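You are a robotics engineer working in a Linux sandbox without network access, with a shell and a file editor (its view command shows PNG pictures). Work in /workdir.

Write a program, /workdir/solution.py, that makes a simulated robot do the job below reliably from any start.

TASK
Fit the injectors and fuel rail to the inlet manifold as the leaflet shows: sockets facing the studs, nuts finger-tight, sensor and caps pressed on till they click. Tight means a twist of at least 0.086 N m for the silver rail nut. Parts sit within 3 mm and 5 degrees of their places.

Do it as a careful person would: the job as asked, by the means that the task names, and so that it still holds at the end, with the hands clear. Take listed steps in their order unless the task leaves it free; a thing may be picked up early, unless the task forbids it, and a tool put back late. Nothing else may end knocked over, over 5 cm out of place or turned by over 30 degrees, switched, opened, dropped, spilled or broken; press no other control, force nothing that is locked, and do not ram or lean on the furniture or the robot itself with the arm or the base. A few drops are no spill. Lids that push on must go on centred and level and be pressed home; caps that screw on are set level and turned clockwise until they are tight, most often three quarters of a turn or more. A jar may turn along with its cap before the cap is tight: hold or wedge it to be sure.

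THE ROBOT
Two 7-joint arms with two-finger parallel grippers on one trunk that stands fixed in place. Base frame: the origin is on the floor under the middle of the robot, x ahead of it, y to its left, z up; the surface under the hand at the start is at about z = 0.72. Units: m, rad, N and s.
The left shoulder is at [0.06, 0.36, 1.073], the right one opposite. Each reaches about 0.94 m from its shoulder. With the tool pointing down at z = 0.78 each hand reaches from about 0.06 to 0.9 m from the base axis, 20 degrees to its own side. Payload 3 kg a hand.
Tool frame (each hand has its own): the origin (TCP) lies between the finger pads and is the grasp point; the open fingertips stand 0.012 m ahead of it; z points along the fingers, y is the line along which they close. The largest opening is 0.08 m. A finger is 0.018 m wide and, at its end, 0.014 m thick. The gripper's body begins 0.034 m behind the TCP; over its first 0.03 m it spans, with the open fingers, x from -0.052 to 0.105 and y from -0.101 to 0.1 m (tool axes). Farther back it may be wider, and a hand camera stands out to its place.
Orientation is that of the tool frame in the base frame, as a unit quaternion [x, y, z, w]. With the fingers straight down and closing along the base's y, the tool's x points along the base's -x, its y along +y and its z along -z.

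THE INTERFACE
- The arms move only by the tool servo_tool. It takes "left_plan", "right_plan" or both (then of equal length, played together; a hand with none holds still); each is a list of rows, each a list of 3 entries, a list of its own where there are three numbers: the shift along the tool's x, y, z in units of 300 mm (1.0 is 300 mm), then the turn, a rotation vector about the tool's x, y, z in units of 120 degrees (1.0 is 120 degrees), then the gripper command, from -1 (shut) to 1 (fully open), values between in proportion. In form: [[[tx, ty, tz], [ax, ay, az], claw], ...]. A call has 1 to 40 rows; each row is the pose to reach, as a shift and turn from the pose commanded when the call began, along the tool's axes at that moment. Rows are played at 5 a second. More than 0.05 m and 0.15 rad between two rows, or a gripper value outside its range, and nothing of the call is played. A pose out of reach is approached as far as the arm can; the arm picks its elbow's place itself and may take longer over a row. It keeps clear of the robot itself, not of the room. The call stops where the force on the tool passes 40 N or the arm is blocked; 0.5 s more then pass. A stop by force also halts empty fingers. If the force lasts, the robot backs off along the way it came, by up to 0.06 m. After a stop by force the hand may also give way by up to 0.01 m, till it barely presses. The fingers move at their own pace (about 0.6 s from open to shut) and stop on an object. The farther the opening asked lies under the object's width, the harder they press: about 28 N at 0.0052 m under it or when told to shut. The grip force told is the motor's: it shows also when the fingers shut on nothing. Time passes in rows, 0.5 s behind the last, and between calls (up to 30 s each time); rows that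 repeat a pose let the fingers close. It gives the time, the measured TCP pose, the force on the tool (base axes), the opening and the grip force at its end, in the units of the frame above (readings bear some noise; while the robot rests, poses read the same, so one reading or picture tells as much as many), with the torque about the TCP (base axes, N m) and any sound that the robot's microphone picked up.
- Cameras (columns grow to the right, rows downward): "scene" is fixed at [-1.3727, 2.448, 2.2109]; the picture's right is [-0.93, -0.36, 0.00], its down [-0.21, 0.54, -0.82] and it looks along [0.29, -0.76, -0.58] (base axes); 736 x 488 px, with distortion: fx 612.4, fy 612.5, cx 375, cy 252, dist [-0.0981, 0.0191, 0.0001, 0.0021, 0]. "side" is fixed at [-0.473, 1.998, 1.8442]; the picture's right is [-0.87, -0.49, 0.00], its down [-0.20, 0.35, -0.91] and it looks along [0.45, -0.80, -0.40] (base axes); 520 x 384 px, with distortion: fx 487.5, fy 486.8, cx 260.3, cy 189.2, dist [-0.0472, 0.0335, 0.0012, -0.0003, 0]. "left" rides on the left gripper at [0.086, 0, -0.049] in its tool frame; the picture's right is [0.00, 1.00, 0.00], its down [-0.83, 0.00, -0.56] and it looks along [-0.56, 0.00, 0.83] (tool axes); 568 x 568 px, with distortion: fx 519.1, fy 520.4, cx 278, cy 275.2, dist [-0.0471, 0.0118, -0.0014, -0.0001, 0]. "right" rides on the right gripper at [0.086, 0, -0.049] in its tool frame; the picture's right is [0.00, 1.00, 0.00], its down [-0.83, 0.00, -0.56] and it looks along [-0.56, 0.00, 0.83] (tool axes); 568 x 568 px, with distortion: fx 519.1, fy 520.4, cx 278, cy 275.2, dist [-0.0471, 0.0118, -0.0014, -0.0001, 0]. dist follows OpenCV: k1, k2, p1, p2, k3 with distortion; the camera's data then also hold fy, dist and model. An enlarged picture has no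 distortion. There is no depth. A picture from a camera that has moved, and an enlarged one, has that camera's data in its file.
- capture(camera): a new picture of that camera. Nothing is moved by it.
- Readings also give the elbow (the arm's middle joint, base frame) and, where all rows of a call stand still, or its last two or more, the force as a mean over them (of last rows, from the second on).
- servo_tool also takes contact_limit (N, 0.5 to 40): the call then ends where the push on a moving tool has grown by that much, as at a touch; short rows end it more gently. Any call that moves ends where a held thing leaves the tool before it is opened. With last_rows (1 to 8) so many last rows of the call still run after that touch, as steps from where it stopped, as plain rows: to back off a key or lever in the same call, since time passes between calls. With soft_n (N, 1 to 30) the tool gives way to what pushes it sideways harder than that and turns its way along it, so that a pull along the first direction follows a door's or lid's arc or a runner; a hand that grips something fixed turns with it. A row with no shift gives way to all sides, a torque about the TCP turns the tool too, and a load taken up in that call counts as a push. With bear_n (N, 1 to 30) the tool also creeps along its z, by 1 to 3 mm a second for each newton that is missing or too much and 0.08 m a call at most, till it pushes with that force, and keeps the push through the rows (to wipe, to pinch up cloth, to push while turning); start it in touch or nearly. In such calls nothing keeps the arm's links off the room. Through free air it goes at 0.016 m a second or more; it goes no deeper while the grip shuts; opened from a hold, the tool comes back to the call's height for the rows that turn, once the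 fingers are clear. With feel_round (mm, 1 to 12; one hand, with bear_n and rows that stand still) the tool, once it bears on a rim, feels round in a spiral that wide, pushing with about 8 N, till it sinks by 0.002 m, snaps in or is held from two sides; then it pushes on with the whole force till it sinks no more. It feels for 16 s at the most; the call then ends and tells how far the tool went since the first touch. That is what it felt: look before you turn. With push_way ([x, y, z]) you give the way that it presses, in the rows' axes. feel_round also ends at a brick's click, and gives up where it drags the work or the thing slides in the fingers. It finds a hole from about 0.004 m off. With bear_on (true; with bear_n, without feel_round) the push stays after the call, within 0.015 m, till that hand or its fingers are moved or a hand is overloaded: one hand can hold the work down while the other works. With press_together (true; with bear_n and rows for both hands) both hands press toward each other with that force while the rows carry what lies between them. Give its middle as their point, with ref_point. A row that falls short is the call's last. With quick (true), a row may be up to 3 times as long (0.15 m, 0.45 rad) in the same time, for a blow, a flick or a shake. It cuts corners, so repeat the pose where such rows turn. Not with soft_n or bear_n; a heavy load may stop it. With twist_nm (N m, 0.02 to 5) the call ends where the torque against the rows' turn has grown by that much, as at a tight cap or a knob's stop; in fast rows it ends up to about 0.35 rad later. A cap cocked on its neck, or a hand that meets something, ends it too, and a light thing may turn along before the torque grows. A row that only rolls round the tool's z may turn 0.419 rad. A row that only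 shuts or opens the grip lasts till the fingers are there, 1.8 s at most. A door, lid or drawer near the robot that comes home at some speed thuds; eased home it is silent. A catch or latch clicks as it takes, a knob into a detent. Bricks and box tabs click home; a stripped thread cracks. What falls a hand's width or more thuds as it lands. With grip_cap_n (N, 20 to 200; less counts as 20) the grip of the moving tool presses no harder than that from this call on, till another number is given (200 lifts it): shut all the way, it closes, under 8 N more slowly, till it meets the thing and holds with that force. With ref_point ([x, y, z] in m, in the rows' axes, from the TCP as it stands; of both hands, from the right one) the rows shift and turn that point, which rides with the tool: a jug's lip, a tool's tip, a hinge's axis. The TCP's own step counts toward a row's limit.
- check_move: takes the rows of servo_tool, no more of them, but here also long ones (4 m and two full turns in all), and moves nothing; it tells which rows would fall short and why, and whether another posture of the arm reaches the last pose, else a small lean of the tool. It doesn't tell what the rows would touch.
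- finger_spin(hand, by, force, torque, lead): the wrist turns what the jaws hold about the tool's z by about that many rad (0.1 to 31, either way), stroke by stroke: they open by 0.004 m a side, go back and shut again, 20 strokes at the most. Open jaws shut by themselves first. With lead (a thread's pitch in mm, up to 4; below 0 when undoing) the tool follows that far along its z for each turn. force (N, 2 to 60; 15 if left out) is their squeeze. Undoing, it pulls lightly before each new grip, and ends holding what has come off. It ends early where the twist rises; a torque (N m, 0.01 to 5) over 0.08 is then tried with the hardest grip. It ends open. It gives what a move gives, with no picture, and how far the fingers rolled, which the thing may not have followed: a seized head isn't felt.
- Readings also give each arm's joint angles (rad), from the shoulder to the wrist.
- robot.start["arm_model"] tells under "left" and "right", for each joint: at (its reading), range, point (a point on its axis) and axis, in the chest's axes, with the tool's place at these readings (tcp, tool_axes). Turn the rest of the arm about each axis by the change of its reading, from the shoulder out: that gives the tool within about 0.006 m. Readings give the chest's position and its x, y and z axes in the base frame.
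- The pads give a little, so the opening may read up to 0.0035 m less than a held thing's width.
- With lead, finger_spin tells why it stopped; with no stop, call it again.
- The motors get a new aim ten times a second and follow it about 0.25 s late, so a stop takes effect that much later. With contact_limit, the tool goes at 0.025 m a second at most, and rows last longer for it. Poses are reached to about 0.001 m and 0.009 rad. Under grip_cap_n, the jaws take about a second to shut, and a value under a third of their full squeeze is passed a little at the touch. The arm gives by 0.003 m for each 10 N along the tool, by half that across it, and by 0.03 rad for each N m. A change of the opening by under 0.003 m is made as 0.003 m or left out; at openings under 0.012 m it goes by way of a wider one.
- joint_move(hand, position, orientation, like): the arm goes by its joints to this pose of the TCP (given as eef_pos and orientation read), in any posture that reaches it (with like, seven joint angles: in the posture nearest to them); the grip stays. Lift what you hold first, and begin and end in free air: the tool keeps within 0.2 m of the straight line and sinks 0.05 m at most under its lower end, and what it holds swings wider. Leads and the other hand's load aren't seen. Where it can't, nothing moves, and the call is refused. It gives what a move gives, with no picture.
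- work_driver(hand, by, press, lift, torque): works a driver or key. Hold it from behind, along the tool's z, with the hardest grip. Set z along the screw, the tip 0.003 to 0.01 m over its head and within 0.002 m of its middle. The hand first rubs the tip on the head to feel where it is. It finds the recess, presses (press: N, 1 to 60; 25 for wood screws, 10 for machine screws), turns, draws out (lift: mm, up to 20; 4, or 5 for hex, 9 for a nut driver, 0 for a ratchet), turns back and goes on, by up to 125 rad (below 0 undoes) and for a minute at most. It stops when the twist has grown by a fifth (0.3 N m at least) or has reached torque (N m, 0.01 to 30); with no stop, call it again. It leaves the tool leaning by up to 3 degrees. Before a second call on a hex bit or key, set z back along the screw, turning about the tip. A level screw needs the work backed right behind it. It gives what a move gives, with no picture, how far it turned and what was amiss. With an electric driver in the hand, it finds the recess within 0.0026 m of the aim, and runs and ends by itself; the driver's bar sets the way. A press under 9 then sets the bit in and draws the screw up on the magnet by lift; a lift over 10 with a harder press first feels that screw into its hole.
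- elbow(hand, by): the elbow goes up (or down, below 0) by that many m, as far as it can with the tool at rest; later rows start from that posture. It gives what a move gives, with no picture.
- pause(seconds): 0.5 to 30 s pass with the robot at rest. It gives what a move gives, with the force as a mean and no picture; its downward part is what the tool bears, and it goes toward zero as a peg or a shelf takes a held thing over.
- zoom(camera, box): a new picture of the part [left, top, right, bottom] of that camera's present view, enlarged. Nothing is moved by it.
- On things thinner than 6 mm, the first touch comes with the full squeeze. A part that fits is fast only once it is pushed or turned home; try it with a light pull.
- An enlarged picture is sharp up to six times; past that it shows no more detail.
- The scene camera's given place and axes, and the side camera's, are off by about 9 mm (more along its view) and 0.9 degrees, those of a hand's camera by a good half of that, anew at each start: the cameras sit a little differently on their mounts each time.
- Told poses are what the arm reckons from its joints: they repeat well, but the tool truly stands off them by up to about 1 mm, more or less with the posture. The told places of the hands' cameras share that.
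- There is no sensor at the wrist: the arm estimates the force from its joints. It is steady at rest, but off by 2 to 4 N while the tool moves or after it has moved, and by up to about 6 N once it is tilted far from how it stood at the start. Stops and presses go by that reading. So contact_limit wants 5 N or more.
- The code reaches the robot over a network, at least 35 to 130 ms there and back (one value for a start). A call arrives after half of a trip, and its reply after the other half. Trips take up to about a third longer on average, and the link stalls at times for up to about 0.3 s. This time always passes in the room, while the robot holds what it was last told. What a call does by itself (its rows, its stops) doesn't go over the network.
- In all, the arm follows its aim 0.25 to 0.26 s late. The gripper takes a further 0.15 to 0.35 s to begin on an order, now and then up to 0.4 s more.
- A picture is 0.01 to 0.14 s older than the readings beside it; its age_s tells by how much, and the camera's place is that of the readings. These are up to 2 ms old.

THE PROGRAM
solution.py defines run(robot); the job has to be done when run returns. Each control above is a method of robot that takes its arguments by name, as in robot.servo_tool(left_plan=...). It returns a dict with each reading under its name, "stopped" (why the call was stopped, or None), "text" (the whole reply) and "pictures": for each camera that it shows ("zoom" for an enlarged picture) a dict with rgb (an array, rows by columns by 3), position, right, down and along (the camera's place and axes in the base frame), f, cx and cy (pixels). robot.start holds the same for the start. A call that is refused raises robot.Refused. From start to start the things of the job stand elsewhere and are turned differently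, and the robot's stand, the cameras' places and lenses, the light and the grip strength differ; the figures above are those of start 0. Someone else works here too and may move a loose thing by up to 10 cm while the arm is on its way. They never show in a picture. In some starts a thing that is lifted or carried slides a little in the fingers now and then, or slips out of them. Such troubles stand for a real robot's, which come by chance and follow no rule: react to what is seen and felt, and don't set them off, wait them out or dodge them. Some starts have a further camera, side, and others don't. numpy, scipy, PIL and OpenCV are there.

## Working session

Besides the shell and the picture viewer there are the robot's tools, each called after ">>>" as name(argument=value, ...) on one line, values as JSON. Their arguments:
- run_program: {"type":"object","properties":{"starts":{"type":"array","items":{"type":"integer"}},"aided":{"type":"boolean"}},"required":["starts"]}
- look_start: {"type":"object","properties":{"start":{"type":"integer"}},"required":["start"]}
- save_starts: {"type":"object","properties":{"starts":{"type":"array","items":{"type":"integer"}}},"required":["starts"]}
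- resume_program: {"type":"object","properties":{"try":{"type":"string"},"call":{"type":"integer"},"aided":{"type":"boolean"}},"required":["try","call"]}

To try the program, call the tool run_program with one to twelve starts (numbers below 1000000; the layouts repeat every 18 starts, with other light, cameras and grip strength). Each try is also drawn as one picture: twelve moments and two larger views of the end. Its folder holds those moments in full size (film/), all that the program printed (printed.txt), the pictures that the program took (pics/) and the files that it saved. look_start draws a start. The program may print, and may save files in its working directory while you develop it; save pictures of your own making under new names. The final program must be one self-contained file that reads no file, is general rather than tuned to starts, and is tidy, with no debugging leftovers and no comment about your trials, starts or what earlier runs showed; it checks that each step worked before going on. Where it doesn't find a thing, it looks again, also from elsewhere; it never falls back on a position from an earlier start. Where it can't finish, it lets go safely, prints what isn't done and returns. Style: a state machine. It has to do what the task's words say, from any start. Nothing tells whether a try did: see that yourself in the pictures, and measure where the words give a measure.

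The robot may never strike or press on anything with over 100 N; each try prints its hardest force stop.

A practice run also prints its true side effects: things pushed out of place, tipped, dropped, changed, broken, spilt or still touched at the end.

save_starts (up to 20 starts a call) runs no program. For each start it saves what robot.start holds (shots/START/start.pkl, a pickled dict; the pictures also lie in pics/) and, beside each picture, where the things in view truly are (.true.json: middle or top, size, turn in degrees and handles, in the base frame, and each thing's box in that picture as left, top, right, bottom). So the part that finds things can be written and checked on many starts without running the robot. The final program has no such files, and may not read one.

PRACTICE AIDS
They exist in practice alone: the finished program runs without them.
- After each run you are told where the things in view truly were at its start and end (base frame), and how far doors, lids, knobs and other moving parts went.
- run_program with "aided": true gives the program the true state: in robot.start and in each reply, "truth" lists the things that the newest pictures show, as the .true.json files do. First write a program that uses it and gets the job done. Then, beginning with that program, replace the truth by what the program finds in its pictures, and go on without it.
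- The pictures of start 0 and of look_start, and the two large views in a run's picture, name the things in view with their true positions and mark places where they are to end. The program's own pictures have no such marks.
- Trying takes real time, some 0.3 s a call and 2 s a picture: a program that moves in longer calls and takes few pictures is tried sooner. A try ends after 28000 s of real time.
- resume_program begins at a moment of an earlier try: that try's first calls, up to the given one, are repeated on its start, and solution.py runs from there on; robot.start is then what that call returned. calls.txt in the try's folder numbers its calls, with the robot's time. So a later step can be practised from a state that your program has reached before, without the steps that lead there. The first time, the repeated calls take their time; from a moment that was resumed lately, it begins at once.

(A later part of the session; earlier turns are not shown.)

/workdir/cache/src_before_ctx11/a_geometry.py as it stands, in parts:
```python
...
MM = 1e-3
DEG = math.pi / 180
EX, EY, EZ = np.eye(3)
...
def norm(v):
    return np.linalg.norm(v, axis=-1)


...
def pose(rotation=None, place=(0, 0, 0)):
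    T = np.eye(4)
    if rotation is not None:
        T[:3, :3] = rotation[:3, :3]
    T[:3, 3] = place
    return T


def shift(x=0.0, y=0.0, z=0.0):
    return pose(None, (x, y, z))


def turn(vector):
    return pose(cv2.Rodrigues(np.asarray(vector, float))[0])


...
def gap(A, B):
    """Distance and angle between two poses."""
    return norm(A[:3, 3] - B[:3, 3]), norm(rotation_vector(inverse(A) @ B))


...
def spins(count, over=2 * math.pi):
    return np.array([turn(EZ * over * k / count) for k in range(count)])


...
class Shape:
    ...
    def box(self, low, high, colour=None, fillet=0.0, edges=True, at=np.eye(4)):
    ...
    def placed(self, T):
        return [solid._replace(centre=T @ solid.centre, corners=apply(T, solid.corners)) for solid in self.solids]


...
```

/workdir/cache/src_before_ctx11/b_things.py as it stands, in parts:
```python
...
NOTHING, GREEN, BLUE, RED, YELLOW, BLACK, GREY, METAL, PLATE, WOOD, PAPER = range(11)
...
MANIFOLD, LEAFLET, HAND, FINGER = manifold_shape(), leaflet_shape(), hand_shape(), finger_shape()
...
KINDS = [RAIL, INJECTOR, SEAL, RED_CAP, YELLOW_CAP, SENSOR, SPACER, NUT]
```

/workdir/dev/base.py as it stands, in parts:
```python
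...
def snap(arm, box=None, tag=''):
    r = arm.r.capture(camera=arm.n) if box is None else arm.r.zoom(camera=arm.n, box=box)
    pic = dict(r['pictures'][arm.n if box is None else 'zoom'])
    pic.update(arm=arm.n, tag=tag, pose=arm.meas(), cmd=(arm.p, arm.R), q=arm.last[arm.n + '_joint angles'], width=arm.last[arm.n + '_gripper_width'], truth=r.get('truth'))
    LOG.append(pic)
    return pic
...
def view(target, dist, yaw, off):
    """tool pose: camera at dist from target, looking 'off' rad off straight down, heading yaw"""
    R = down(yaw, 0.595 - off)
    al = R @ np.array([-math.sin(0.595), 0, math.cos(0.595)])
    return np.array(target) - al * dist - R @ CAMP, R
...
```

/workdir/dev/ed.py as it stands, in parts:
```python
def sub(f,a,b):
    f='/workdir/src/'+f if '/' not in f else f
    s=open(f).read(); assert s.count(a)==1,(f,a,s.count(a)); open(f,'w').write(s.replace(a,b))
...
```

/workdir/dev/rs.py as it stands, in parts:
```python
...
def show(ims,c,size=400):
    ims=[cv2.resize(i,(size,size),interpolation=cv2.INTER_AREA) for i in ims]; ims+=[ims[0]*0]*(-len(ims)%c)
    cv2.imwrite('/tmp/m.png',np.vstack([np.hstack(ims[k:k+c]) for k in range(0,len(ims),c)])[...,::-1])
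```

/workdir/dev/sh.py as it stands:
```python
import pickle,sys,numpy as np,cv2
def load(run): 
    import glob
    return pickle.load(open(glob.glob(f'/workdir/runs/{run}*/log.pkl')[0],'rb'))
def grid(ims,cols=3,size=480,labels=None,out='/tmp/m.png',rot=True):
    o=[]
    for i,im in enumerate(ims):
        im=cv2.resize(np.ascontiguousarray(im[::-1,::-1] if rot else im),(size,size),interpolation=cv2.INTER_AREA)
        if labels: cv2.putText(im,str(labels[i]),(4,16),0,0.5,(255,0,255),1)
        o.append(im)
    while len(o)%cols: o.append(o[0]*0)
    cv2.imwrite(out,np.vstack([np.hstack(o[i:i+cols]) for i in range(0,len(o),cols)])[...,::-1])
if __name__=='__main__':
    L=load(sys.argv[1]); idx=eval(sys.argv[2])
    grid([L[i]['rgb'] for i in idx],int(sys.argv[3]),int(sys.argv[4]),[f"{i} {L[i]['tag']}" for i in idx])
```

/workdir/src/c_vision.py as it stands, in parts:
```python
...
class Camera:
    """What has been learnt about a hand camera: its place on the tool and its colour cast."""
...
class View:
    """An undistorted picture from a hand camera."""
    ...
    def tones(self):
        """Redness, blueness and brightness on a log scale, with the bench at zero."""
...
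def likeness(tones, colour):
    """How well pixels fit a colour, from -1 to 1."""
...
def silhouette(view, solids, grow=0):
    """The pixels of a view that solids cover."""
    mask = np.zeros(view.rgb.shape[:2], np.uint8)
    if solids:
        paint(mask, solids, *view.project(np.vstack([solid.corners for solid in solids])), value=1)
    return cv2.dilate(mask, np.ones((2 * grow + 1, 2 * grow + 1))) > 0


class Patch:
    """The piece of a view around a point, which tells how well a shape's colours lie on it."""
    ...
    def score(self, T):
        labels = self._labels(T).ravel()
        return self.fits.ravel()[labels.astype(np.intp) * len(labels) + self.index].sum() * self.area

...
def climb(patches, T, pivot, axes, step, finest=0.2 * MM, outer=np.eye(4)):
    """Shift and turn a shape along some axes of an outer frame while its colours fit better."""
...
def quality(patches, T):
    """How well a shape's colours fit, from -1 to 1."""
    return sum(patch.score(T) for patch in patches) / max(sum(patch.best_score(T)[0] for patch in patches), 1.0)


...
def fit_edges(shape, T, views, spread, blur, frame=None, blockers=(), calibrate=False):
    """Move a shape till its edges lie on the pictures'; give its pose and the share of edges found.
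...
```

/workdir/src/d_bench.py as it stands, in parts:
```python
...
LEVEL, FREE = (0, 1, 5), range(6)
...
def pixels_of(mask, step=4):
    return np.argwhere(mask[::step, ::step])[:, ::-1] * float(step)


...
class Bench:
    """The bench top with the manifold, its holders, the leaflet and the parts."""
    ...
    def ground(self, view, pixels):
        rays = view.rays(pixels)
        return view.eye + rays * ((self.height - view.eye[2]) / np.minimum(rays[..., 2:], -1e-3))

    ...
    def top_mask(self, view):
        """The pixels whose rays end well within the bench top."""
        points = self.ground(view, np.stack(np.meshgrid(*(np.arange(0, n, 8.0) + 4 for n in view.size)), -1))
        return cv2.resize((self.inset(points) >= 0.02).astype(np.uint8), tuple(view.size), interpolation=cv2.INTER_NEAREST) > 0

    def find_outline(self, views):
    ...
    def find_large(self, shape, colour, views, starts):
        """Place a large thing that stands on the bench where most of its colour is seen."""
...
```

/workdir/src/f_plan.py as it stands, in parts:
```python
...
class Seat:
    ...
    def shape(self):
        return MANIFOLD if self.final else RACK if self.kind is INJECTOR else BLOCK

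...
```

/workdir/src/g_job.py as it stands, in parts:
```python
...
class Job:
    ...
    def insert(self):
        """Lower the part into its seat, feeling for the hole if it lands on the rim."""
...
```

View /workdir/runs/035_start153/film.png

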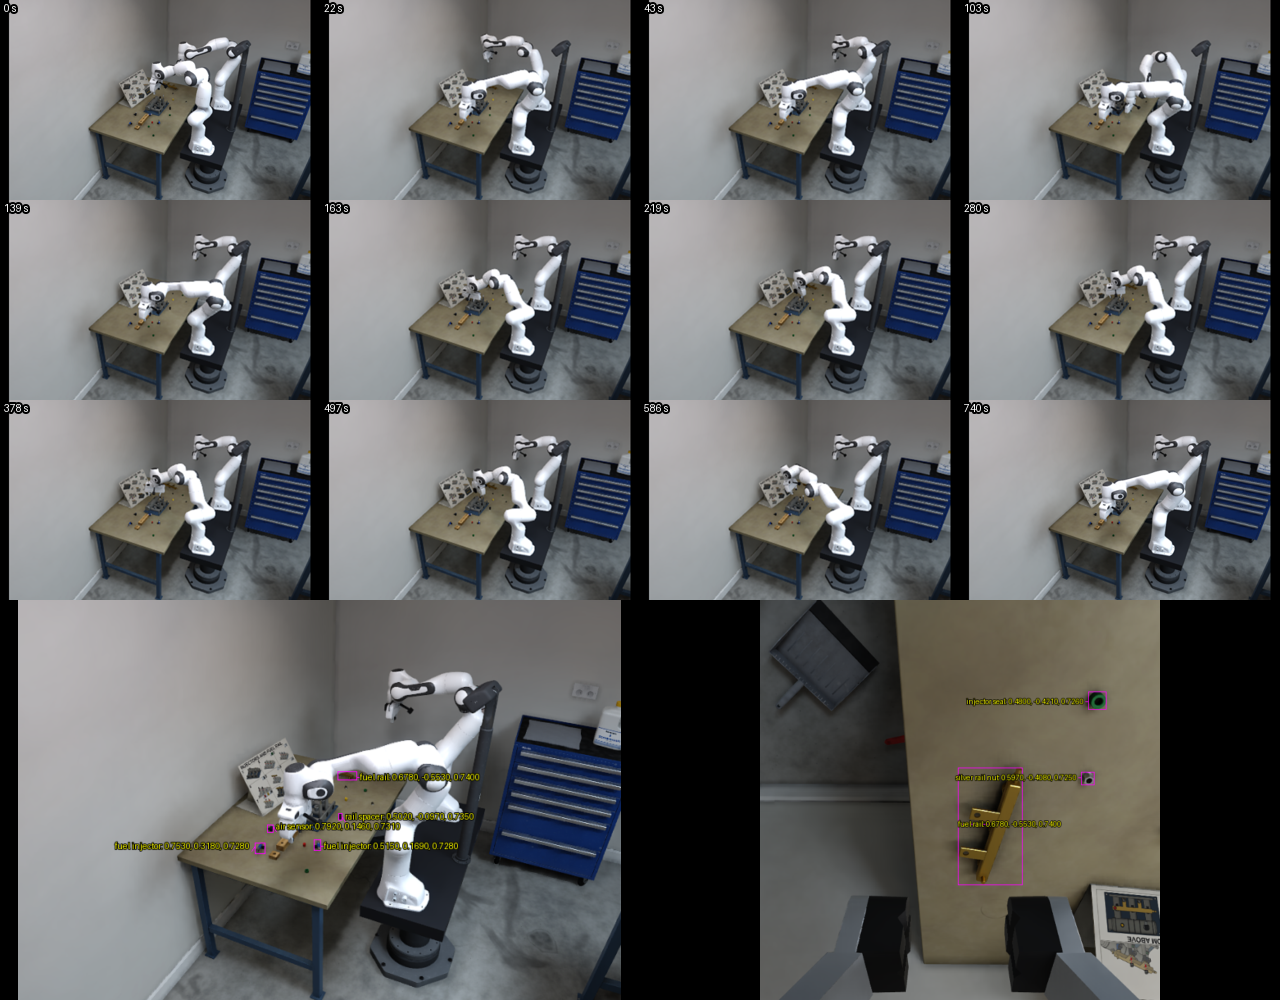

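```bash
cd /workdir; cat dev/rs.py; cat dev/lib.py | head -60; cat dev/pics.py; ./py dev/pics.py 035_start153 "range(16)" 8 190
```

```text
from pics import *
class R:
    def __init__(s,run):
        s.V=loadrun(run); s.S=pickle.load(open(glob.glob(f'/workdir/runs/{run}/snap.pkl')[0],'rb')); s.run=run
        s.n=int(glob.glob(f'/workdir/runs/{run}')[0].split('start')[1])
    def bench(s,k):
        S=s.S[k]; B=Bench(); B.manifold,B.leaflet,B.outline,B.height=S['manifold'],S['leaflet'],S['outline'],S['height']
        B.parts=[Part(KINDS[p['kind']],p['pose'],[s.V[i] for i in p['views']],p['trust'],0,0,p['fitted'],p['standing'],p['inspected'],p['clicked']) for p in S['parts']]
        for v in s.V:
            c=S['cams'][v.arm=='right']
            if c: v.camera.mount,v.camera.cast=c[0],c[1]
        return B
    def job(s,k):
        S=s.S[k]
        class F:
            class Refused(Exception): pass
            start=pickle.load(open(f'/workdir/shots/{s.n%18}/start.pkl','rb'))
        F.start.update(S['reading'])
        job=Job(F); B=job.bench=s.bench(k)
        for st,i in zip(job.seats,S['seats']): st.part=None if i is None else B.parts[i]
        for a,c in zip(job.arms,S['cams']):
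            a.camera=Camera(c[0]); a.camera.cast=c[1]; a.told_mount=c[2]
        job.arm=job.arms[S['arm']=='right']; job.views=None; job.home=S['home']
        job.held=None if S['held'] is None else B.parts[S['held']]
        job.seat=next((x for x in job.seats if x.part is None),None); h=S['hop']
        if h and h['part'] is not None: job.hop=Hop(**dict(h,arm=job.arms[h['arm']=='right'],part=B.parts[h['part']],seat=None if h['seat'] is None else (job.seats+HOLDERS)[h['seat']]))
        return job
def truth_near(v,p):
    return min(v.truth,key=lambda t:norm(np.array(t['centre'])-p)) if v.truth else None
def show(ims,c,size=400):
    ims=[cv2.resize(i,(size,size),interpolation=cv2.INTER_AREA) for i in ims]; ims+=[ims[0]*0]*(-len(ims)%c)
    cv2.imwrite('/tmp/m.png',np.vstack([np.hstack(ims[k:k+c]) for k in range(0,len(ims),c)])[...,::-1])
import sys,glob,pickle,time,json; sys.path.insert(0,'/workdir/dev')
from sh import load,grid
exec(compile(''.join(open(f).read() for f in sorted(glob.glob('/workdir/src/*.py'))),'/workdir/solution.py','exec'))
np.set_printoptions(precision=2,suppress=True,linewidth=170)
NOM=pose(np.array([[0,1,0],[-0.8266,0,-0.5628],[-0.5628,0,0.8266]]).T,(0.086,0,-0.0485))
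def told(P):
    U,_,V=np.linalg.svd(np.array([P['right'],P['down'],P['along']]).T); return pose(U@V,P['position'])
def mkview(P,cams):
    P=dict(P)
    if 'dist' in P:
        K=np.array([[P['f'],0,P['cx']],[0,P['fy'],P['cy']],[0,0,1]]); K2=np.array([[504.9,0,277.7],[0,504.9,274.2],[0,0,1]])
        P['rgb']=cv2.undistort(P['rgb'],K,np.array(P['dist']),None,K2); P.update(f=504.9,cx=277.7,cy=274.2)
    v=View(P,cams[P['arm']],pose(told(P)@inverse(NOM),P['pose'][0]),P['width']); v.truth=P.get('truth'); v.arm=P['arm']; v.tag=P['tag']; v.P=P; return v
def survey(s):
    cams={n:Camera(NOM.copy()) for n in ('left','right')}
    return [mkview(P,cams) for P in pickle.load(open(sorted(glob.glob(f'/workdir/runs/0[01][901]_start{s}/log.pkl'))[-1],'rb'))]
def overlay(view,things,size=568,col=(255,0,255)):
    im=cv2.resize(view.rgb.clip(0,255).astype(np.uint8),(size,size))
    for shape,T in things:
        e=edge_terms(view,shape,T,[],1e-4)
        if e is None: continue
        for u,v in (view.project(e[0])[0]+.5)*size/568-.5: cv2.circle(im,(int(u*8),int(v*8)),2,col,-1,cv2.LINE_AA,3)
    return im
from lib import *
def loadrun(r):
    L=pickle.load(open(glob.glob(f'/workdir/runs/{r}/log.pkl')[0],'rb')); cams={}; V=[]
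    for P in L:
        c=cams.setdefault(P['arm'],Camera(P['mount'])); c.mount=P['mount']
        v=View(P['picture'],c,P['tool'],P['opening']); v.truth=P['truth']; v.tag=P['tag']; v.arm=P['arm']; v.n=P['n']; v.opening=P['opening']; V.append(v)
    return V
if __name__=='__main__':
    V=loadrun(sys.argv[1]); idx=eval(sys.argv[2]); size=int(sys.argv[4]); ims=[]
    for i in idx:
        im=cv2.resize(V[i].rgb.astype(np.uint8),(size,size),interpolation=cv2.INTER_AREA); cv2.putText(im,f'{i} {V[i].tag}'[:28],(3,14),0,0.45,(255,255,0),1); ims.append(im)
    c=int(sys.argv[3]); ims+=[ims[0]*0]*(-len(ims)%c)
    cv2.imwrite('/tmp/m.png',np.vstack([np.hstack(ims[k:k+c]) for k in range(0,len(ims),c)])[...,::-1])
```

View /tmp/m.png

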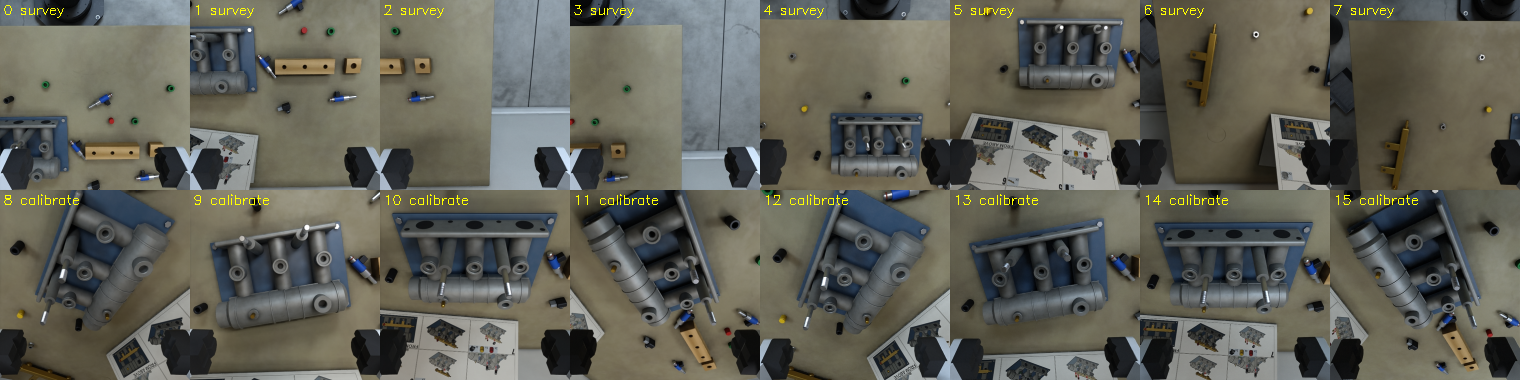

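```bash
cd /workdir; cat > dev/t_large.py <<'E'
from rs import *
def fresh(run,n=16):
    L=pickle.load(open(glob.glob(f'/workdir/runs/{run}/log.pkl')[0],'rb'))[:n]; cams={}; V=[]
    for P in L:
        c=cams.setdefault(P['arm'],Camera(P['mount'])); v=View(P['picture'],c,P['tool'],P['opening']); v.tag=P['tag']; v.arm=P['arm']; V.append(v)
    return V
def yaw(T): return math.degrees(math.atan2(T[1,0],T[0,0]))
if __name__=='__main__':
  for run in sys.argv[1:]:
    V=fresh(run); views=[v for v in V if v.tag=='survey']; B=Bench(); B.find_outline(views); self=B; shape,colour,starts=MANIFOLD,PLATE,[0.02]
    masks = [self.top_mask(view) & ~silhouette(view, self.fixture + view.fingers, 8) for view in views]
    seen = [self.ground(view, pixels_of(cv2.medianBlur(((likeness(view.tones, colour) > 0) & mask).astype(np.uint8), 15))) for view, mask in zip(views, masks)]
    middle = np.median(np.vstack(seen), 0); print(run,[len(s) for s in seen],middle,'casts',[v.camera.cast for v in views[::4]])
    best = np.argsort([-(norm(points - middle) < shape.radius).sum() for points in seen])[:3]
    patches = [Patch(views[k], shape, middle, 0.08, mask=masks[k]) for k in best]
    poses = [pose(None, middle) @ spin @ shift(-x) for spin in spins(18) for x in starts]
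    poses.sort(key=lambda T: -sum(patch.score(T) for patch in patches))
    for T0 in poses[:10]:
        s,T=climb(patches, T0, shape.middle, LEVEL, 32 * MM, 1 * MM)
        print('  start %.0f -> %s yaw %.1f score %.0f q %.2f'%(yaw(T0),T[:2,3]*1e3,yaw(T),s,quality(patches,T)))
E
./py dev/t_large.py 035_start153 035_start154 035_start152;  ./py - <<'E'
import pickle,numpy as np
S=pickle.load(open('/workdir/runs/035_start153/snap.pkl','rb'))
for k in (1,2): print(S[k]['manifold'].round(3))
E
```

```text
035_start153 [712, 817, 16, 11, 926, 1211, 93, 128] [ 0.63 -0.04  0.72] casts [array([ 0.01, -0.15], dtype=float32), array([ 0.05, -0.19], dtype=float32)]
  start 160 -> [660.3    6.92] yaw 180.0 score 8868 q 0.14
  start -60 -> [653.69 -41.34] yaw -72.6 score 2734 q 0.05
  start -40 -> [623.87   5.87] yaw -0.6 score 18880 q 0.31
  start 120 -> [654.44 -70.3 ] yaw 176.8 score 24880 q 0.40
  start 140 -> [658.   -70.89] yaw 178.9 score 25125 q 0.40
  start -80 -> [649.77 -44.46] yaw -73.7 score 2978 q 0.05
  start 0 -> [623.45   5.08] yaw 0.0 score 19011 q 0.31
  start -20 -> [623.64   6.6 ] yaw -1.1 score 18760 q 0.31
  start 20 -> [623.35 -70.41] yaw -1.0 score 43534 q 0.72
  start -100 -> [648.96 -45.56] yaw -74.2 score 3108 q 0.05
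035_start154 [1102, 1396, 8, 0, 861, 1165, 0, 0] [0.58 0.02 0.72] casts [array([ 0.08, -0.18], dtype=float32), array([ 0.07, -0.18], dtype=float32)]
  start 0 -> [572.26  29.44] yaw 0.0 score 46488 q 0.75
  start -20 -> [571.38  29.41] yaw 0.5 score 46197 q 0.75
  start -160 -> [594.38  29.99] yaw 167.4 score 25815 q 0.43
  start 180 -> [589.26  30.44] yaw 180.0 score 26485 q 0.45
  start 20 -> [572.05  29.03] yaw 1.6 score 45984 q 0.74
  start 160 -> [589.01  29.54] yaw 177.9 score 26513 q 0.45
  start -140 -> [593.65  29.87] yaw -179.9 score 26324 q 0.44
  start -40 -> [572.65  30.04] yaw -0.1 score 46574 q 0.75
  start -120 -> [589.79  31.39] yaw 174.8 score 25811 q 0.44
  start 140 -> [591.76  29.1 ] yaw 177.8 score 26299 q 0.44
035_start152 [1025, 1364, 20, 143, 744, 856, 0, 0] [0.58 0.05 0.72] casts [array([ 0.09, -0.22], dtype=float32), array([ 0.17, -0.27], dtype=float32)]
  start -120 -> [597.13  75.97] yaw 172.2 score 27028 q 0.46
  start 0 -> [574.82  75.91] yaw 0.0 score 45909 q 0.75
  start 120 -> [598.44  75.91] yaw 172.0 score 27061 q 0.46
  start -160 -> [597.38  75.87] yaw 171.6 score 27065 q 0.47
  start -100 -> [576.32  75.53] yaw 0.9 score 45855 q 0.75
  start -20 -> [575.92  75.71] yaw 1.0 score 46058 q 0.75
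  start -80 -> [575.36  75.02] yaw -0.1 score 45984 q 0.75
  start 20 -> [575.65  75.87] yaw 0.6 score 45913 q 0.75
  start 100 -> [597.69  75.91] yaw 171.5 score 27185 q 0.47
  start 80 -> [605.5   59.68] yaw 86.3 score 2818 q 0.05
[[-1.    -0.019  0.     0.658]
 [ 0.019 -1.     0.    -0.071]
 [ 0.     0.     1.     0.72 ]
 [ 0.     0.     0.     1.   ]]
[[-1.     0.     0.     0.668]
 [-0.    -1.     0.    -0.07 ]
 [ 0.     0.     1.     0.72 ]
 [ 0.     0.     0.     1.   ]]
```

```bash
cd /workdir; ls -d runs/0[1-3]*_start* | while read d; do [ -f $d/snap.pkl ] && [ -f $d/log.pkl ] && echo $d; done | sed 's/runs\///' | tr '\n' ' '; echo; du -sh runs; df -h /workdir | tail -1; cat > /tmp/q.py <<'E'
import sys; sys.path.insert(0,'/workdir/dev')
from t_large import *
import os
out={}
for d in sorted(glob.glob('/workdir/runs/0[23]*_start*')):
    if not os.path.exists(d+'/snap.pkl') or not os.path.exists(d+'/log.pkl'): continue
    S=pickle.load(open(d+'/snap.pkl','rb'))
    if S[0]['state']!='survey' or len(S)<4 or S[2]['manifold'] is None: continue
    L=[P for P in pickle.load(open(d+'/log.pkl','rb'))[:30] if P['tag'] in('survey','calibrate')]
    if len(L)<12: continue
    n=os.path.basename(d); pickle.dump((L,S[1],S[2]),open(f'/workdir/cache/sv_{n}.pk','wb')); out[n]=1
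print(len(out))
E
./py /tmp/q.py; du -sh cache
```

```text
015_start21 015_start26 016_start21 016_start26 016_start31 016_start34 017_start37 017_start39 017_start40 017_start43 017_start46 017_start49 017_start50 017_start52 018_start0 018_start11 018_start12 018_start15 018_start2 018_start5 018_start6 018_start9 019_start0 019_start1 019_start10 019_start12 019_start13 019_start3 019_start4 019_start8 020_start1 020_start10 020_start13 020_start14 020_start16 020_start3 020_start4 020_start7 021_start54 021_start56 021_start59 021_start60 021_start63 021_start65 021_start66 021_start71 022_start73 022_start75 022_start78 022_start80 022_start82 022_start85 022_start86 022_start87 022_start88 024_start86 025_start90 025_start91 025_start92 025_start93 025_start94 025_start95 025_start96 025_start97 026_start100 026_start101 026_start102 026_start103 026_start104 026_start105 026_start98 026_start99 027_start101 027_start106 027_start108 027_start109 027_start110 027_start111 027_start112 027_start113 028_start114 028_start115 028_start116 028_start117 028_start118 028_start119 028_start120 028_start121 029_start122 029_start123 029_start124 029_start126 029_start127 029_start128 029_start129 029_start130 030_start127 030_start131 030_start132 030_start133 030_start134 030_start135 030_start136 030_start137 031_start71 032_start71 033_start107 033_start125 033_start138 033_start143 035_start148 035_start150 035_start151 035_start152 035_start153 035_start154 
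18G	runs
/dev/vda        252G   20G   62G  24% /
82
1.4G	cache
```

```bash
cd /workdir; cat > /tmp/e.py <<'E'
import sys; sys.path.insert(0,'/workdir/dev')
from ed import *
sub('d_bench.py','''        poses = [pose(None, middle) @ spin @ shift(-x) for spin in spins(18) for x in starts]
        poses.sort(key=lambda T: -sum(patch.score(T) for patch in patches))
        _, T = max((climb(patches, T, shape.middle, LEVEL, 32 * MM, 1 * MM) for T in poses[:6]), key=lambda found: found[0])
        return T if quality(patches, T) > 0.4 else None
''','''        offsets = list(itertools.product(starts, np.arange(-0.06, 0.07, 0.03)))
        poses = [max((pose(None, middle) @ spin @ shift(-x, y) for x, y in offsets), key=score) for spin in spins(18)]
        poses.sort(key=score, reverse=True)
        _, T = max((climb(patches, T, shape.middle, LEVEL, 32 * MM, 1 * MM) for T in poses[:8]), key=lambda found: found[0])
        self.q = quality(patches, T)
        return T if quality(patches, T) > 0.4 else None
''')
sub('d_bench.py','''        offsets = list(itertools.product(starts''','''
        def score(T):
            return sum(patch.score(T) for patch in patches)
        offsets = list(itertools.product(starts''')
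E
./py /tmp/e.py; cat > dev/t_large2.py <<'E'
from rs import *
import os
def yaw(T): return math.degrees(math.atan2(T[1,0],T[0,0]))
def views_of(L):
    cams={}; V=[]
    for P in L:
        c=cams.setdefault(P['arm'],Camera(P['mount'])); v=View(P['picture'],c,P['tool'],P['opening']); v.tag=P['tag']; v.arm=P['arm']; V.append(v)
    return V
if __name__=='__main__':
  files=sorted(glob.glob('/workdir/cache/sv_*.pk'),key=lambda f:(int(f.split('start')[1][:-3])%18,f))[int(sys.argv[1])::2]
  for f in files:
    L,S1,S2=pickle.load(open(f,'rb')); V=views_of(L); n=int(f.split('start')[1][:-3])
    views=[v for v in V if v.tag=='survey']; B=Bench(); t=time.process_time(); B.find_outline(views)
    B.manifold=M=B.find_large(MANIFOLD,PLATE,views,[-0.01,0.02,0.05]); q=B.q
    C=B.find_large(LEAFLET,PAPER,views,[0.05,0.12,0.2]); q2=B.q; t=time.process_time()-t
    fs=[]
    for arm in ('right','left'):
        vs=[v for v in V if v.tag=='calibrate' and v.arm==arm]; m=vs[0].camera.mount
        T,fo=fit_edges(MANIFOLD,M,vs,(10,10,3,0,0,3),8*MM,calibrate=True); fs.append(fo); vs[0].camera.mount=m
        flip=M@shift(.04)@turn(math.pi*EZ)
        T,fo=fit_edges(MANIFOLD,flip,vs,(10,10,3,0,0,3),8*MM,calibrate=True); fs.append(fo); vs[0].camera.mount=m
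    old=S1['leaflet']
    print('%2d %3d off %4.1f %4.1f q %.2f found %.2f %.2f flipped %.2f %.2f | leaf %s %4.0f q %.2f old-new %s | %.0fs'%(n%18,n,gap(M,S2['manifold'])[0]*1e3,gap(M,S2['manifold'])[1]/DEG,q,fs[0],fs[2],fs[1],fs[3],
        None if C is None else (C[:2,3]*1e3).round(),0 if C is None else yaw(C),q2,None if old is None or C is None else '%.0f %.0f'%(gap(old,C)[0]*1e3,gap(old,C)[1]/DEG),t),flush=True)
E
(./py dev/t_large2.py 0 > /tmp/l0.txt 2>&1 &  ./py dev/t_large2.py 1 > /tmp/l1.txt 2>&1; wait); sort -n /tmp/l0.txt /tmp/l1.txt | tr -s ' '
```

```text
Still running in the background as job /tmp/bash_jobs.1000/72660df22844 (pid 7143).
```

```bash
sort -n /tmp/l0.txt /tmp/l1.txt | tr -s ' '; cd /workdir; cat py
```

```text
 0 54 off 3.2 0.1 q 0.77 found 0.68 0.66 flipped 0.17 0.27 | leaf [846. 241.] 4 q 0.87 old-new 0 0 | 1s
 0 90 off 4.8 0.1 q 0.78 found 0.66 0.68 flipped 0.24 0.22 | leaf [848. 241.] 4 q 0.87 old-new 0 0 | 1s
 0 108 off 5.6 0.0 q 0.72 found 0.63 0.64 flipped 0.29 0.20 | leaf [835. 247.] 3 q 0.88 old-new 0 1 | 1s
 0 126 off 10.6 0.0 q 0.71 found 0.67 0.64 flipped 0.26 0.27 | leaf [848. 230.] 4 q 0.86 old-new 0 0 | 1s
 1 1 off 10.0 0.0 q 0.69 found 0.69 0.68 flipped 0.28 0.26 | leaf [814. 31.] 2 q 0.89 old-new 0 0 | 1s
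 1 73 off 4.7 0.0 q 0.72 found 0.69 0.66 flipped 0.30 0.28 | leaf [811. 35.] 3 q 0.90 old-new 0 0 | 1s
 1 91 off 3.1 0.1 q 0.73 found 0.59 0.67 flipped 0.24 0.23 | leaf [811. 41.] 1 q 0.87 old-new 3 0 | 1s
 1 109 off 5.4 0.1 q 0.83 found 0.70 0.63 flipped 0.31 0.27 | leaf [812. 37.] 1 q 0.89 old-new 0 0 | 1s
 1 127 off 1.4 0.0 q 0.72 found 0.58 0.65 flipped 0.24 0.26 | leaf [806. 38.] 2 q 0.87 old-new 1 0 | 1s
 1 127 off 1.7 0.0 q 0.72 found 0.58 0.65 flipped 0.24 0.25 | leaf [808. 38.] 4 q 0.88 old-new 1 0 | 1s
 2 56 off 10.8 0.1 q 0.76 found 0.70 0.71 flipped 0.28 0.26 | leaf [931. 23.] 4 q 0.88 old-new 191 179 | 1s
 2 92 off 6.5 1.0 q 0.79 found 0.65 0.67 flipped 0.28 0.28 | leaf [926. 22.] 5 q 0.89 old-new 0 0 | 1s
 2 110 off 7.0 0.2 q 0.70 found 0.63 0.64 flipped 0.22 0.24 | leaf [922. 19.] 5 q 0.88 old-new 1 1 | 1s
 2 128 off 5.0 0.1 q 0.70 found 0.69 0.64 flipped 0.30 0.26 | leaf None 0 q 0.00 old-new None | 1s
 3 3 off 4.3 0.6 q 0.77 found 0.69 0.68 flipped 0.27 0.27 | leaf [805. -5.] -1 q 0.86 old-new 7 1 | 1s
 3 75 off 4.5 0.1 q 0.76 found 0.67 0.70 flipped 0.26 0.27 | leaf [803. -10.] -0 q 0.91 old-new 3 1 | 1s
 3 93 off 4.0 0.0 q 0.75 found 0.64 0.69 flipped 0.27 0.20 | leaf [801. -5.] -0 q 0.89 old-new 1 0 | 1s
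 3 111 off 4.0 0.0 q 0.68 found 0.66 0.66 flipped 0.24 0.28 | leaf [797. -10.] 0 q 0.86 old-new 0 0 | 1s
 3 129 off 3.2 1.5 q 0.80 found 0.66 0.60 flipped 0.24 0.27 | leaf [797. -2.] -1 q 0.87 old-new 0 0 | 1s
 4 4 off 3.9 0.0 q 0.74 found 0.66 0.64 flipped 0.21 0.28 | leaf [791. 174.] 12 q 0.87 old-new 0 0 | 1s
 4 94 off 7.3 0.1 q 0.73 found 0.61 0.63 flipped 0.25 0.27 | leaf [785. 167.] 13 q 0.84 old-new 1 0 | 1s
 4 112 off 7.2 1.2 q 0.76 found 0.70 0.65 flipped 0.25 0.26 | leaf [798. 172.] 11 q 0.87 old-new 2 0 | 1s
 4 130 off 4.9 0.6 q 0.79 found 0.59 0.64 flipped 0.26 0.26 | leaf [793. 175.] 12 q 0.86 old-new 1 0 | 1s
 4 148 off 6.4 0.1 q 0.75 found 0.67 0.65 flipped 0.19 0.27 | leaf [792. 170.] 12 q 0.84 old-new 1 1 | 1s
 5 59 off 3.5 0.1 q 0.72 found 0.59 0.64 flipped 0.21 0.23 | leaf [868. 15.] -0 q 0.87 old-new 0 0 | 1s
 5 95 off 2.7 0.0 q 0.81 found 0.68 0.66 flipped 0.26 0.23 | leaf [867. 15.] 1 q 0.87 old-new 1 0 | 1s
 5 113 off 8.2 0.1 q 0.73 found 0.71 0.69 flipped 0.28 0.28 | leaf [869. 14.] 2 q 0.82 old-new 1 0 | 1s
 5 131 off 2.8 0.1 q 0.72 found 0.71 0.64 flipped 0.30 0.23 | leaf [869. 6.] 1 q 0.86 old-new 0 0 | 1s
 6 60 off 3.5 0.1 q 0.74 found 0.70 0.70 flipped 0.30 0.30 | leaf [810. 221.] -13 q 0.83 old-new 0 0 | 1s
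 6 78 off 1.7 0.2 q 0.73 found 0.66 0.69 flipped 0.23 0.30 | leaf [805. 216.] -13 q 0.81 old-new 0 0 | 1s
 6 96 off 5.3 0.5 q 0.74 found 0.70 0.59 flipped 0.27 0.26 | leaf [808. 221.] -13 q 0.83 old-new 0 0 | 1s
 6 114 off 4.2 0.0 q 0.75 found 0.56 0.63 flipped 0.24 0.25 | leaf [805. 210.] -14 q 0.82 old-new 3 0 | 1s
 6 132 off 2.6 0.1 q 0.74 found 0.65 0.66 flipped 0.29 0.28 | leaf [808. 212.] -13 q 0.81 old-new 0 0 | 1s
 6 150 off 9.3 0.2 q 0.70 found 0.59 0.69 flipped 0.25 0.29 | leaf [804. 206.] -14 q 0.81 old-new 0 0 | 1s
 7 7 off 2.2 0.1 q 0.75 found 0.65 0.67 flipped 0.25 0.30 | leaf [825. -37.] 5 q 0.89 old-new 2 0 | 1s
 7 97 off 4.5 0.1 q 0.74 found 0.67 0.64 flipped 0.28 0.26 | leaf [823. -38.] 3 q 0.88 old-new 0 0 | 1s
 7 115 off 5.8 0.1 q 0.73 found 0.63 0.69 flipped 0.26 0.29 | leaf [819. -38.] 3 q 0.90 old-new 1 0 | 1s
 7 133 off 3.9 0.1 q 0.63 found 0.61 0.66 flipped 0.26 0.26 | leaf [820. -43.] 3 q 0.86 old-new 0 0 | 1s
 7 151 off 3.7 0.4 q 0.80 found 0.68 0.64 flipped 0.27 0.23 | leaf [815. -38.] 3 q 0.91 old-new 0 0 | 1s
 8 80 off 3.9 0.4 q 0.76 found 0.70 0.67 flipped 0.29 0.26 | leaf [781. 20.] 3 q 0.91 old-new 0 0 | 1s
 8 98 off 3.4 1.6 q 0.70 found 0.69 0.66 flipped 0.29 0.20 | leaf [777. 21.] 3 q 0.85 old-new 0 0 | 1s
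 8 116 off 3.6 0.0 q 0.73 found 0.67 0.66 flipped 0.26 0.29 | leaf [779. 21.] 3 q 0.91 old-new 0 0 | 1s
 8 134 off 5.0 0.0 q 0.76 found 0.63 0.62 flipped 0.26 0.25 | leaf [778. 15.] 3 q 0.93 old-new 0 0 | 1s
 8 152 off 5.7 0.1 q 0.76 found 0.67 0.60 flipped 0.28 0.27 | leaf [778. 16.] 3 q 0.86 old-new 1 0 | 1s
 9 63 off 5.5 0.1 q 0.77 found 0.65 0.64 flipped 0.24 0.25 | leaf [ 864. -145.] -9 q 0.87 old-new 2 1 | 1s
 9 99 off 5.3 0.0 q 0.77 found 0.66 0.70 flipped 0.27 0.30 | leaf [ 855. -152.] -8 q 0.89 old-new 0 0 | 1s
#!/bin/sh
PYTHONPATH=/workdir/dev:$PYTHONPATH exec python3 "$@"
```

```bash
sort -n /tmp/l0.txt /tmp/l1.txt | tr -s ' ' | tail -41 | sed 's/found//; s/flipped/fl/; s/old-new//; s/| 1s//'; cd /workdir; cat > /tmp/q.py <<'E'
import sys; sys.path.insert(0,'/workdir/dev')
from t_large2 import *
ims=[]
for f in ['sv_029_start128.pk','sv_021_start56.pk']:
    L,S1,S2=pickle.load(open('/workdir/cache/'+f,'rb')); V=views_of(L)
    views=[v for v in V if v.tag=='survey']; B=Bench(); B.find_outline(views); B.manifold=S2['manifold']; self=B
    masks = [self.top_mask(view) & ~silhouette(view, self.fixture + view.fingers, 8) for view in views]
    ms=[cv2.medianBlur(((likeness(view.tones, PAPER) > 0) & mask).astype(np.uint8), 15) for view, mask in zip(views, masks)]
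    seen=[self.ground(view, pixels_of(m)) for view,m in zip(views,ms)]
    print([len(s) for s in seen],np.median(np.vstack(seen),0),B.outline.min(0),B.outline.max(0),[v.camera.cast for v in views[::4]])
    for v,m,k in zip(views,ms,masks):
        im=v.rgb.astype(np.uint8).copy(); im[m>0]=im[m>0]//2+np.uint8([120,0,120]); im[~k]=im[~k]//2; ims.append(im)
show(ims,8,190)
E
./py /tmp/q.py
```

```text
 8 116 off 3.6 0.0 q 0.73  0.67 0.66 fl 0.26 0.29 | leaf [779. 21.] 3 q 0.91  0 0 
 8 134 off 5.0 0.0 q 0.76  0.63 0.62 fl 0.26 0.25 | leaf [778. 15.] 3 q 0.93  0 0 
 8 152 off 5.7 0.1 q 0.76  0.67 0.60 fl 0.28 0.27 | leaf [778. 16.] 3 q 0.86  1 0 
 9 63 off 5.5 0.1 q 0.77  0.65 0.64 fl 0.24 0.25 | leaf [ 864. -145.] -9 q 0.87  2 1 
 9 99 off 5.3 0.0 q 0.77  0.66 0.70 fl 0.27 0.30 | leaf [ 855. -152.] -8 q 0.89  0 0 
 9 117 off 2.5 0.0 q 0.77  0.66 0.65 fl 0.25 0.26 | leaf [ 862. -147.] -8 q 0.86  1 0 
 9 135 off 3.2 0.6 q 0.78  0.68 0.68 fl 0.29 0.29 | leaf [ 857. -146.] -8 q 0.88  1 0 
 9 153 off 44.8 178.9 q 0.72  0.63 0.68 fl 0.24 0.28 | leaf [ 850. -148.] -9 q 0.85  2 0 
10 10 off 2.1 0.4 q 0.81  0.67 0.67 fl 0.27 0.27 | leaf [802. 141.] 10 q 0.85  3 1 
10 82 off 11.0 0.1 q 0.73  0.64 0.70 fl 0.24 0.26 | leaf [813. 140.] 8 q 0.83  1 0 
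10 100 off 2.4 0.6 q 0.73  0.65 0.64 fl 0.26 0.26 | leaf [802. 137.] 9 q 0.84  0 0 
10 118 off 0.4 0.5 q 0.83  0.70 0.63 fl 0.30 0.27 | leaf [804. 136.] 9 q 0.86  2 0 
10 136 off 4.5 0.1 q 0.70  0.67 0.67 fl 0.27 0.21 | leaf [802. 137.] 9 q 0.82  1 0 
10 154 off 5.4 0.2 q 0.75  0.62 0.65 fl 0.25 0.28 | leaf [797. 138.] 9 q 0.82  1 0 
11 101 off 1.8 0.1 q 0.72  0.65 0.67 fl 0.28 0.29 | leaf [780. 134.] 6 q 0.84  1 1 
11 101 off 2.0 0.0 q 0.72  0.64 0.67 fl 0.29 0.26 | leaf [779. 133.] 6 q 0.84  1 0 
11 119 off 2.0 0.1 q 0.69  0.67 0.69 fl 0.29 0.29 | leaf [778. 134.] 6 q 0.86  0 0 
11 137 off 2.5 0.1 q 0.74  0.65 0.67 fl 0.27 0.27 | leaf [777. 134.] 6 q 0.84  0 0 
12 66 off 2.3 0.1 q 0.68  0.63 0.68 fl 0.22 0.28 | leaf [801. 30.] 4 q 0.87  1 0 
12 102 off 4.5 0.0 q 0.69  0.68 0.68 fl 0.23 0.30 | leaf [815. 26.] 7 q 0.88  2 1 
12 120 off 2.7 0.1 q 0.72  0.67 0.68 fl 0.27 0.26 | leaf [802. 32.] 3 q 0.88  1 0 
12 138 off 3.3 0.1 q 0.73  0.69 0.63 fl 0.26 0.25 | leaf [806. 29.] 3 q 0.88  0 0 
13 13 off 3.1 1.7 q 0.67  0.66 0.62 fl 0.27 0.26 | leaf [749. 248.] -3 q 0.89  1 0 
13 85 off 10.6 1.0 q 0.71  0.68 0.68 fl 0.25 0.25 | leaf [761. 254.] -3 q 0.90  1 0 
13 103 off 2.9 0.0 q 0.75  0.70 0.66 fl 0.27 0.27 | leaf [751. 254.] -2 q 0.90  0 0 
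13 121 off 0.6 0.8 q 0.75  0.67 0.68 fl 0.26 0.28 | leaf [748. 253.] -2 q 0.89  0 0 
14 14 off 2.9 0.1 q 0.76  0.68 0.62 fl 0.28 0.26 | leaf [820. 172.] -1 q 0.87  2 0 
14 86 off 1.3 0.6 q 0.76  0.70 0.64 fl 0.26 0.28 | leaf [816. 170.] -2 q 0.85  1 0 
14 104 off 3.9 0.5 q 0.72  0.68 0.61 fl 0.26 0.25 | leaf [816. 174.] -2 q 0.85  1 0 
14 122 off 4.8 0.1 q 0.60  0.68 0.70 fl 0.27 0.29 | leaf [817. 169.] -2 q 0.86  2 0 
15 87 off 2.1 0.1 q 0.72  0.69 0.70 fl 0.29 0.29 | leaf [ 871. -158.] -1 q 0.88  4 1 
15 105 off 8.9 0.0 q 0.76  0.63 0.66 fl 0.27 0.26 | leaf [ 870. -165.] 1 q 0.87  1 0 
15 123 off 4.4 0.1 q 0.68  0.60 0.71 fl 0.27 0.30 | leaf [ 869. -161.] -0 q 0.85  0 0 
16 16 off 3.2 0.0 q 0.69  0.69 0.60 fl 0.26 0.27 | leaf [790. 174.] 2 q 0.87  5 0 
16 88 off 3.3 1.0 q 0.69  0.70 0.57 fl 0.29 0.26 | leaf [792. 172.] 1 q 0.86  1 0 
16 106 off 5.7 0.1 q 0.65  0.68 0.67 fl 0.28 0.29 | leaf [789. 172.] 3 q 0.85  0 0 
16 124 off 1.9 0.5 q 0.69  0.66 0.69 fl 0.29 0.29 | leaf [786. 176.] 2 q 0.85  0 0 
17 71 off 2.3 0.1 q 0.73  0.68 0.60 fl 0.18 0.25 | leaf [812. -91.] -0 q 0.88  0 0 
17 107 off 2.2 0.1 q 0.75  0.60 0.58 fl 0.28 0.26 | leaf [817. -87.] 0 q 0.88  0 0 
17 125 off 5.8 0.0 q 0.70  0.64 0.64 fl 0.25 0.25 | leaf [819. -80.] 0 q 0.87  5 1 
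17 143 off 1.9 0.1 q 0.78  0.68 0.68 fl 0.28 0.26 | leaf [821. -83.] 0 q 0.89  5 0 
[254, 2760, 1557, 341, 160, 922, 53, 12] [0.58 0.24 0.72] [ 0.34 -0.51] [1.11 0.68] [array([ 0.11, -0.26], dtype=float32), array([ 0.14, -0.28], dtype=float32)]
[338, 3559, 1813, 197, 274, 1974, 369, 175] [0.7  0.15 0.72] [ 0.35 -0.53] [1.11 0.67] [array([ 0.05, -0.23], dtype=float32), array([ 0.1 , -0.27], dtype=float32)]
```

View /tmp/m.png

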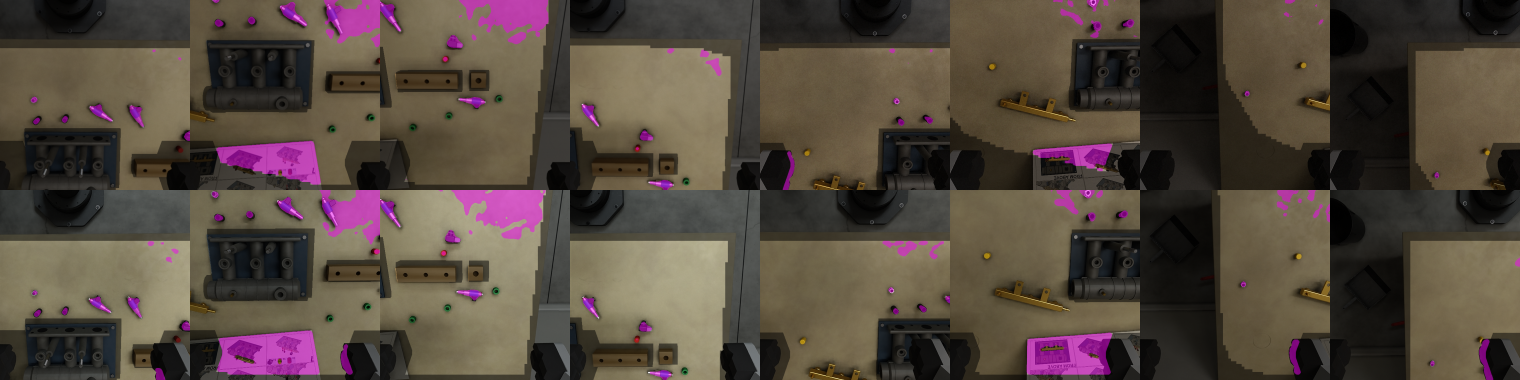

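```bash
cd /workdir; cat > /tmp/q.py <<'E'
import sys; sys.path.insert(0,'/workdir/dev')
from t_large2 import *
files=sorted(glob.glob('/workdir/cache/sv_*.pk'),key=lambda f:(int(f.split('start')[1][:-3])%18,f))
LEAF={}
for f in files:
    n=int(f.split('start')[1][:-3]); L,S1,S2=pickle.load(open(f,'rb'))
    if n not in (56,128): LEAF[n%18]=(S1['leaflet'],S2['manifold'] if n!=153 else LEAF[9][1])
rows=[]
for f in files:
    n=int(f.split('start')[1][:-3]); L,S1,S2=pickle.load(open(f,'rb')); V=views_of(L)
    views=[v for v in V if v.tag=='survey']; B=Bench(); B.find_outline(views); B.leaflet,B.manifold=LEAF[n%18]
    (cx,cy),(w,h),a=cv2.minAreaRect(B.outline.astype(np.float32)); box=cv2.boxPoints(((cx,cy),(w,h),a))-B.manifold[:2,3]
    pa,be=[],[]
    for v in views:
        card=silhouette(v,B.card); other=silhouette(v,B.fixture+v.fingers+[s for p in S2['parts'] for s in KINDS[p['kind']].shape.placed(p['pose'])],10)
        blue=cv2.medianBlur(v.tones[...,1].copy(),5)
        pa.append(blue[(cv2.erode(card.astype(np.uint8),np.ones((21,21)))>0)&~other]); be.append(blue[B.top_mask(v)&~other&~silhouette(v,B.card,15)])
    pa,be=np.concatenate(pa),np.concatenate(be)
    rows.append([n%18,n,cv2.contourArea(B.outline.astype(np.float32))/(w*h),*box.min(0),*box.max(0),(a+45)%90-45,*np.percentile(pa,(25,50)),*np.percentile(be,(95,99.5))])
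rows=np.array(rows); np.set_printoptions(precision=3)
print('layout n fill x0 y0 x1 y1 yaw paper25 paper50 bench95 bench99.5')
for k in range(18):
    r=rows[rows[:,0]==k]; print(k,'min',r[:,2:].min(0)); print('   max',r[:,2:].max(0))
E
./py /tmp/q.py | tr -s ' '
```

```text
layout n fill x0 y0 x1 y1 yaw paper25 paper50 bench95 bench99.5
0 min [ 0.989 -0.338 -0.608 0.456 0.589 -0.276 0.122 0.152 0.033 0.06 ]
 max [ 0.996 -0.327 -0.602 0.475 0.602 0.038 0.152 0.164 0.04 0.081]
1 min [ 0.949 -0.341 -0.609 0.464 0.591 -0.32 0.122 0.139 0.032 0.057]
 max [ 0.995 -0.33 -0.597 0.47 0.603 0.465 0.168 0.179 0.043 0.068]
2 min [ 0.887 -0.337 -0.61 0.431 0.59 -0.321 0.143 0.152 0.039 0.066]
 max [ 0.995 -0.329 -0.594 0.435 0.602 0.056 0.157 0.175 0.048 0.083]
3 min [ 0.938 -0.341 -0.611 0.455 0.589 -0.419 0.151 0.162 0.035 0.056]
 max [ 0.993 -0.33 -0.601 0.471 0.609 0.024 0.172 0.184 0.042 0.179]
4 min [ 0.937 -0.344 -0.61 0.463 0.585 -0.39 0.143 0.162 0.038 0.062]
 max [ 0.969 -0.33 -0.599 0.478 0.606 1.09 0.161 0.18 0.049 0.198]
5 min [ 0.991 -0.332 -0.6 0.429 0.598 -0.133 0.137 0.146 0.037 0.057]
 max [ 0.997 -0.328 -0.593 0.434 0.61 0.221 0.154 0.166 0.04 0.061]
6 min [ 0.925 -0.339 -0.611 0.461 0.59 -0.177 0.128 0.141 0.039 0.07 ]
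 max [ 0.985 -0.331 -0.598 0.478 0.607 0.573 0.149 0.162 0.046 0.245]
7 min [ 0.962 -0.337 -0.606 0.461 0.596 -0.511 0.143 0.161 0.036 0.056]
 max [ 0.996 -0.33 -0.602 0.469 0.606 -0.042 0.169 0.183 0.041 0.07 ]
8 min [ 0.942 -0.336 -0.613 0.457 0.595 -0.225 0.14 0.158 0.036 0.063]
 max [ 0.991 -0.33 -0.598 0.465 0.601 0.296 0.163 0.177 0.048 0.157]
9 min [ 0.939 -0.341 -0.608 0.46 0.597 -0.449 0.142 0.158 0.038 0.057]
 max [ 0.986 -0.331 -0.604 0.476 0.604 0.33 0.167 0.183 0.042 0.084]
10 min [ 0.965 -0.34 -0.604 0.46 0.591 -0.56 0.125 0.144 0.037 0.059]
 max [ 0.992 -0.325 -0.596 0.479 0.605 0.096 0.155 0.172 0.042 0.145]
11 min [ 0.981 -0.336 -0.606 0.464 0.599 -0.246 0.124 0.138 0.041 0.071]
 max [ 0.992 -0.329 -0.603 0.482 0.604 0.215 0.144 0.163 0.046 0.14 ]
12 min [ 0.941 -0.342 -0.613 0.466 0.597 -0.783 0.134 0.151 0.033 0.06 ]
 max [ 0.992 -0.332 -0.601 0.483 0.609 0.461 0.168 0.183 0.043 0.237]
13 min [ 0.988 -0.334 -0.609 0.457 0.591 -0.219 0.131 0.149 0.036 0.061]
 max [ 0.992 -0.325 -0.597 0.477 0.607 0.228 0.153 0.166 0.04 0.168]
14 min [ 0.96 -0.334 -0.603 0.453 0.587 -0.148 0.139 0.16 0.038 0.066]
 max [ 0.993 -0.327 -0.596 0.473 0.603 0.109 0.152 0.163 0.044 0.134]
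15 min [ 0.95 -0.35 -0.594 0.467 0.608 -1.345 0.132 0.145 0.036 0.069]
 max [ 0.982 -0.338 -0.587 0.481 0.615 -0.361 0.159 0.174 0.039 0.172]
16 min [ 0.931 -0.336 -0.604 0.458 0.583 -0.198 0.129 0.143 0.035 0.055]
 max [ 0.989 -0.326 -0.599 0.471 0.604 0.505 0.156 0.174 0.041 0.077]
17 min [ 0.931 -0.338 -0.611 0.46 0.595 -0.156 0.137 0.159 0.036 0.058]
 max [ 0.993 -0.333 -0.595 0.469 0.603 0.38 0.172 0.187 0.038 0.067]
```

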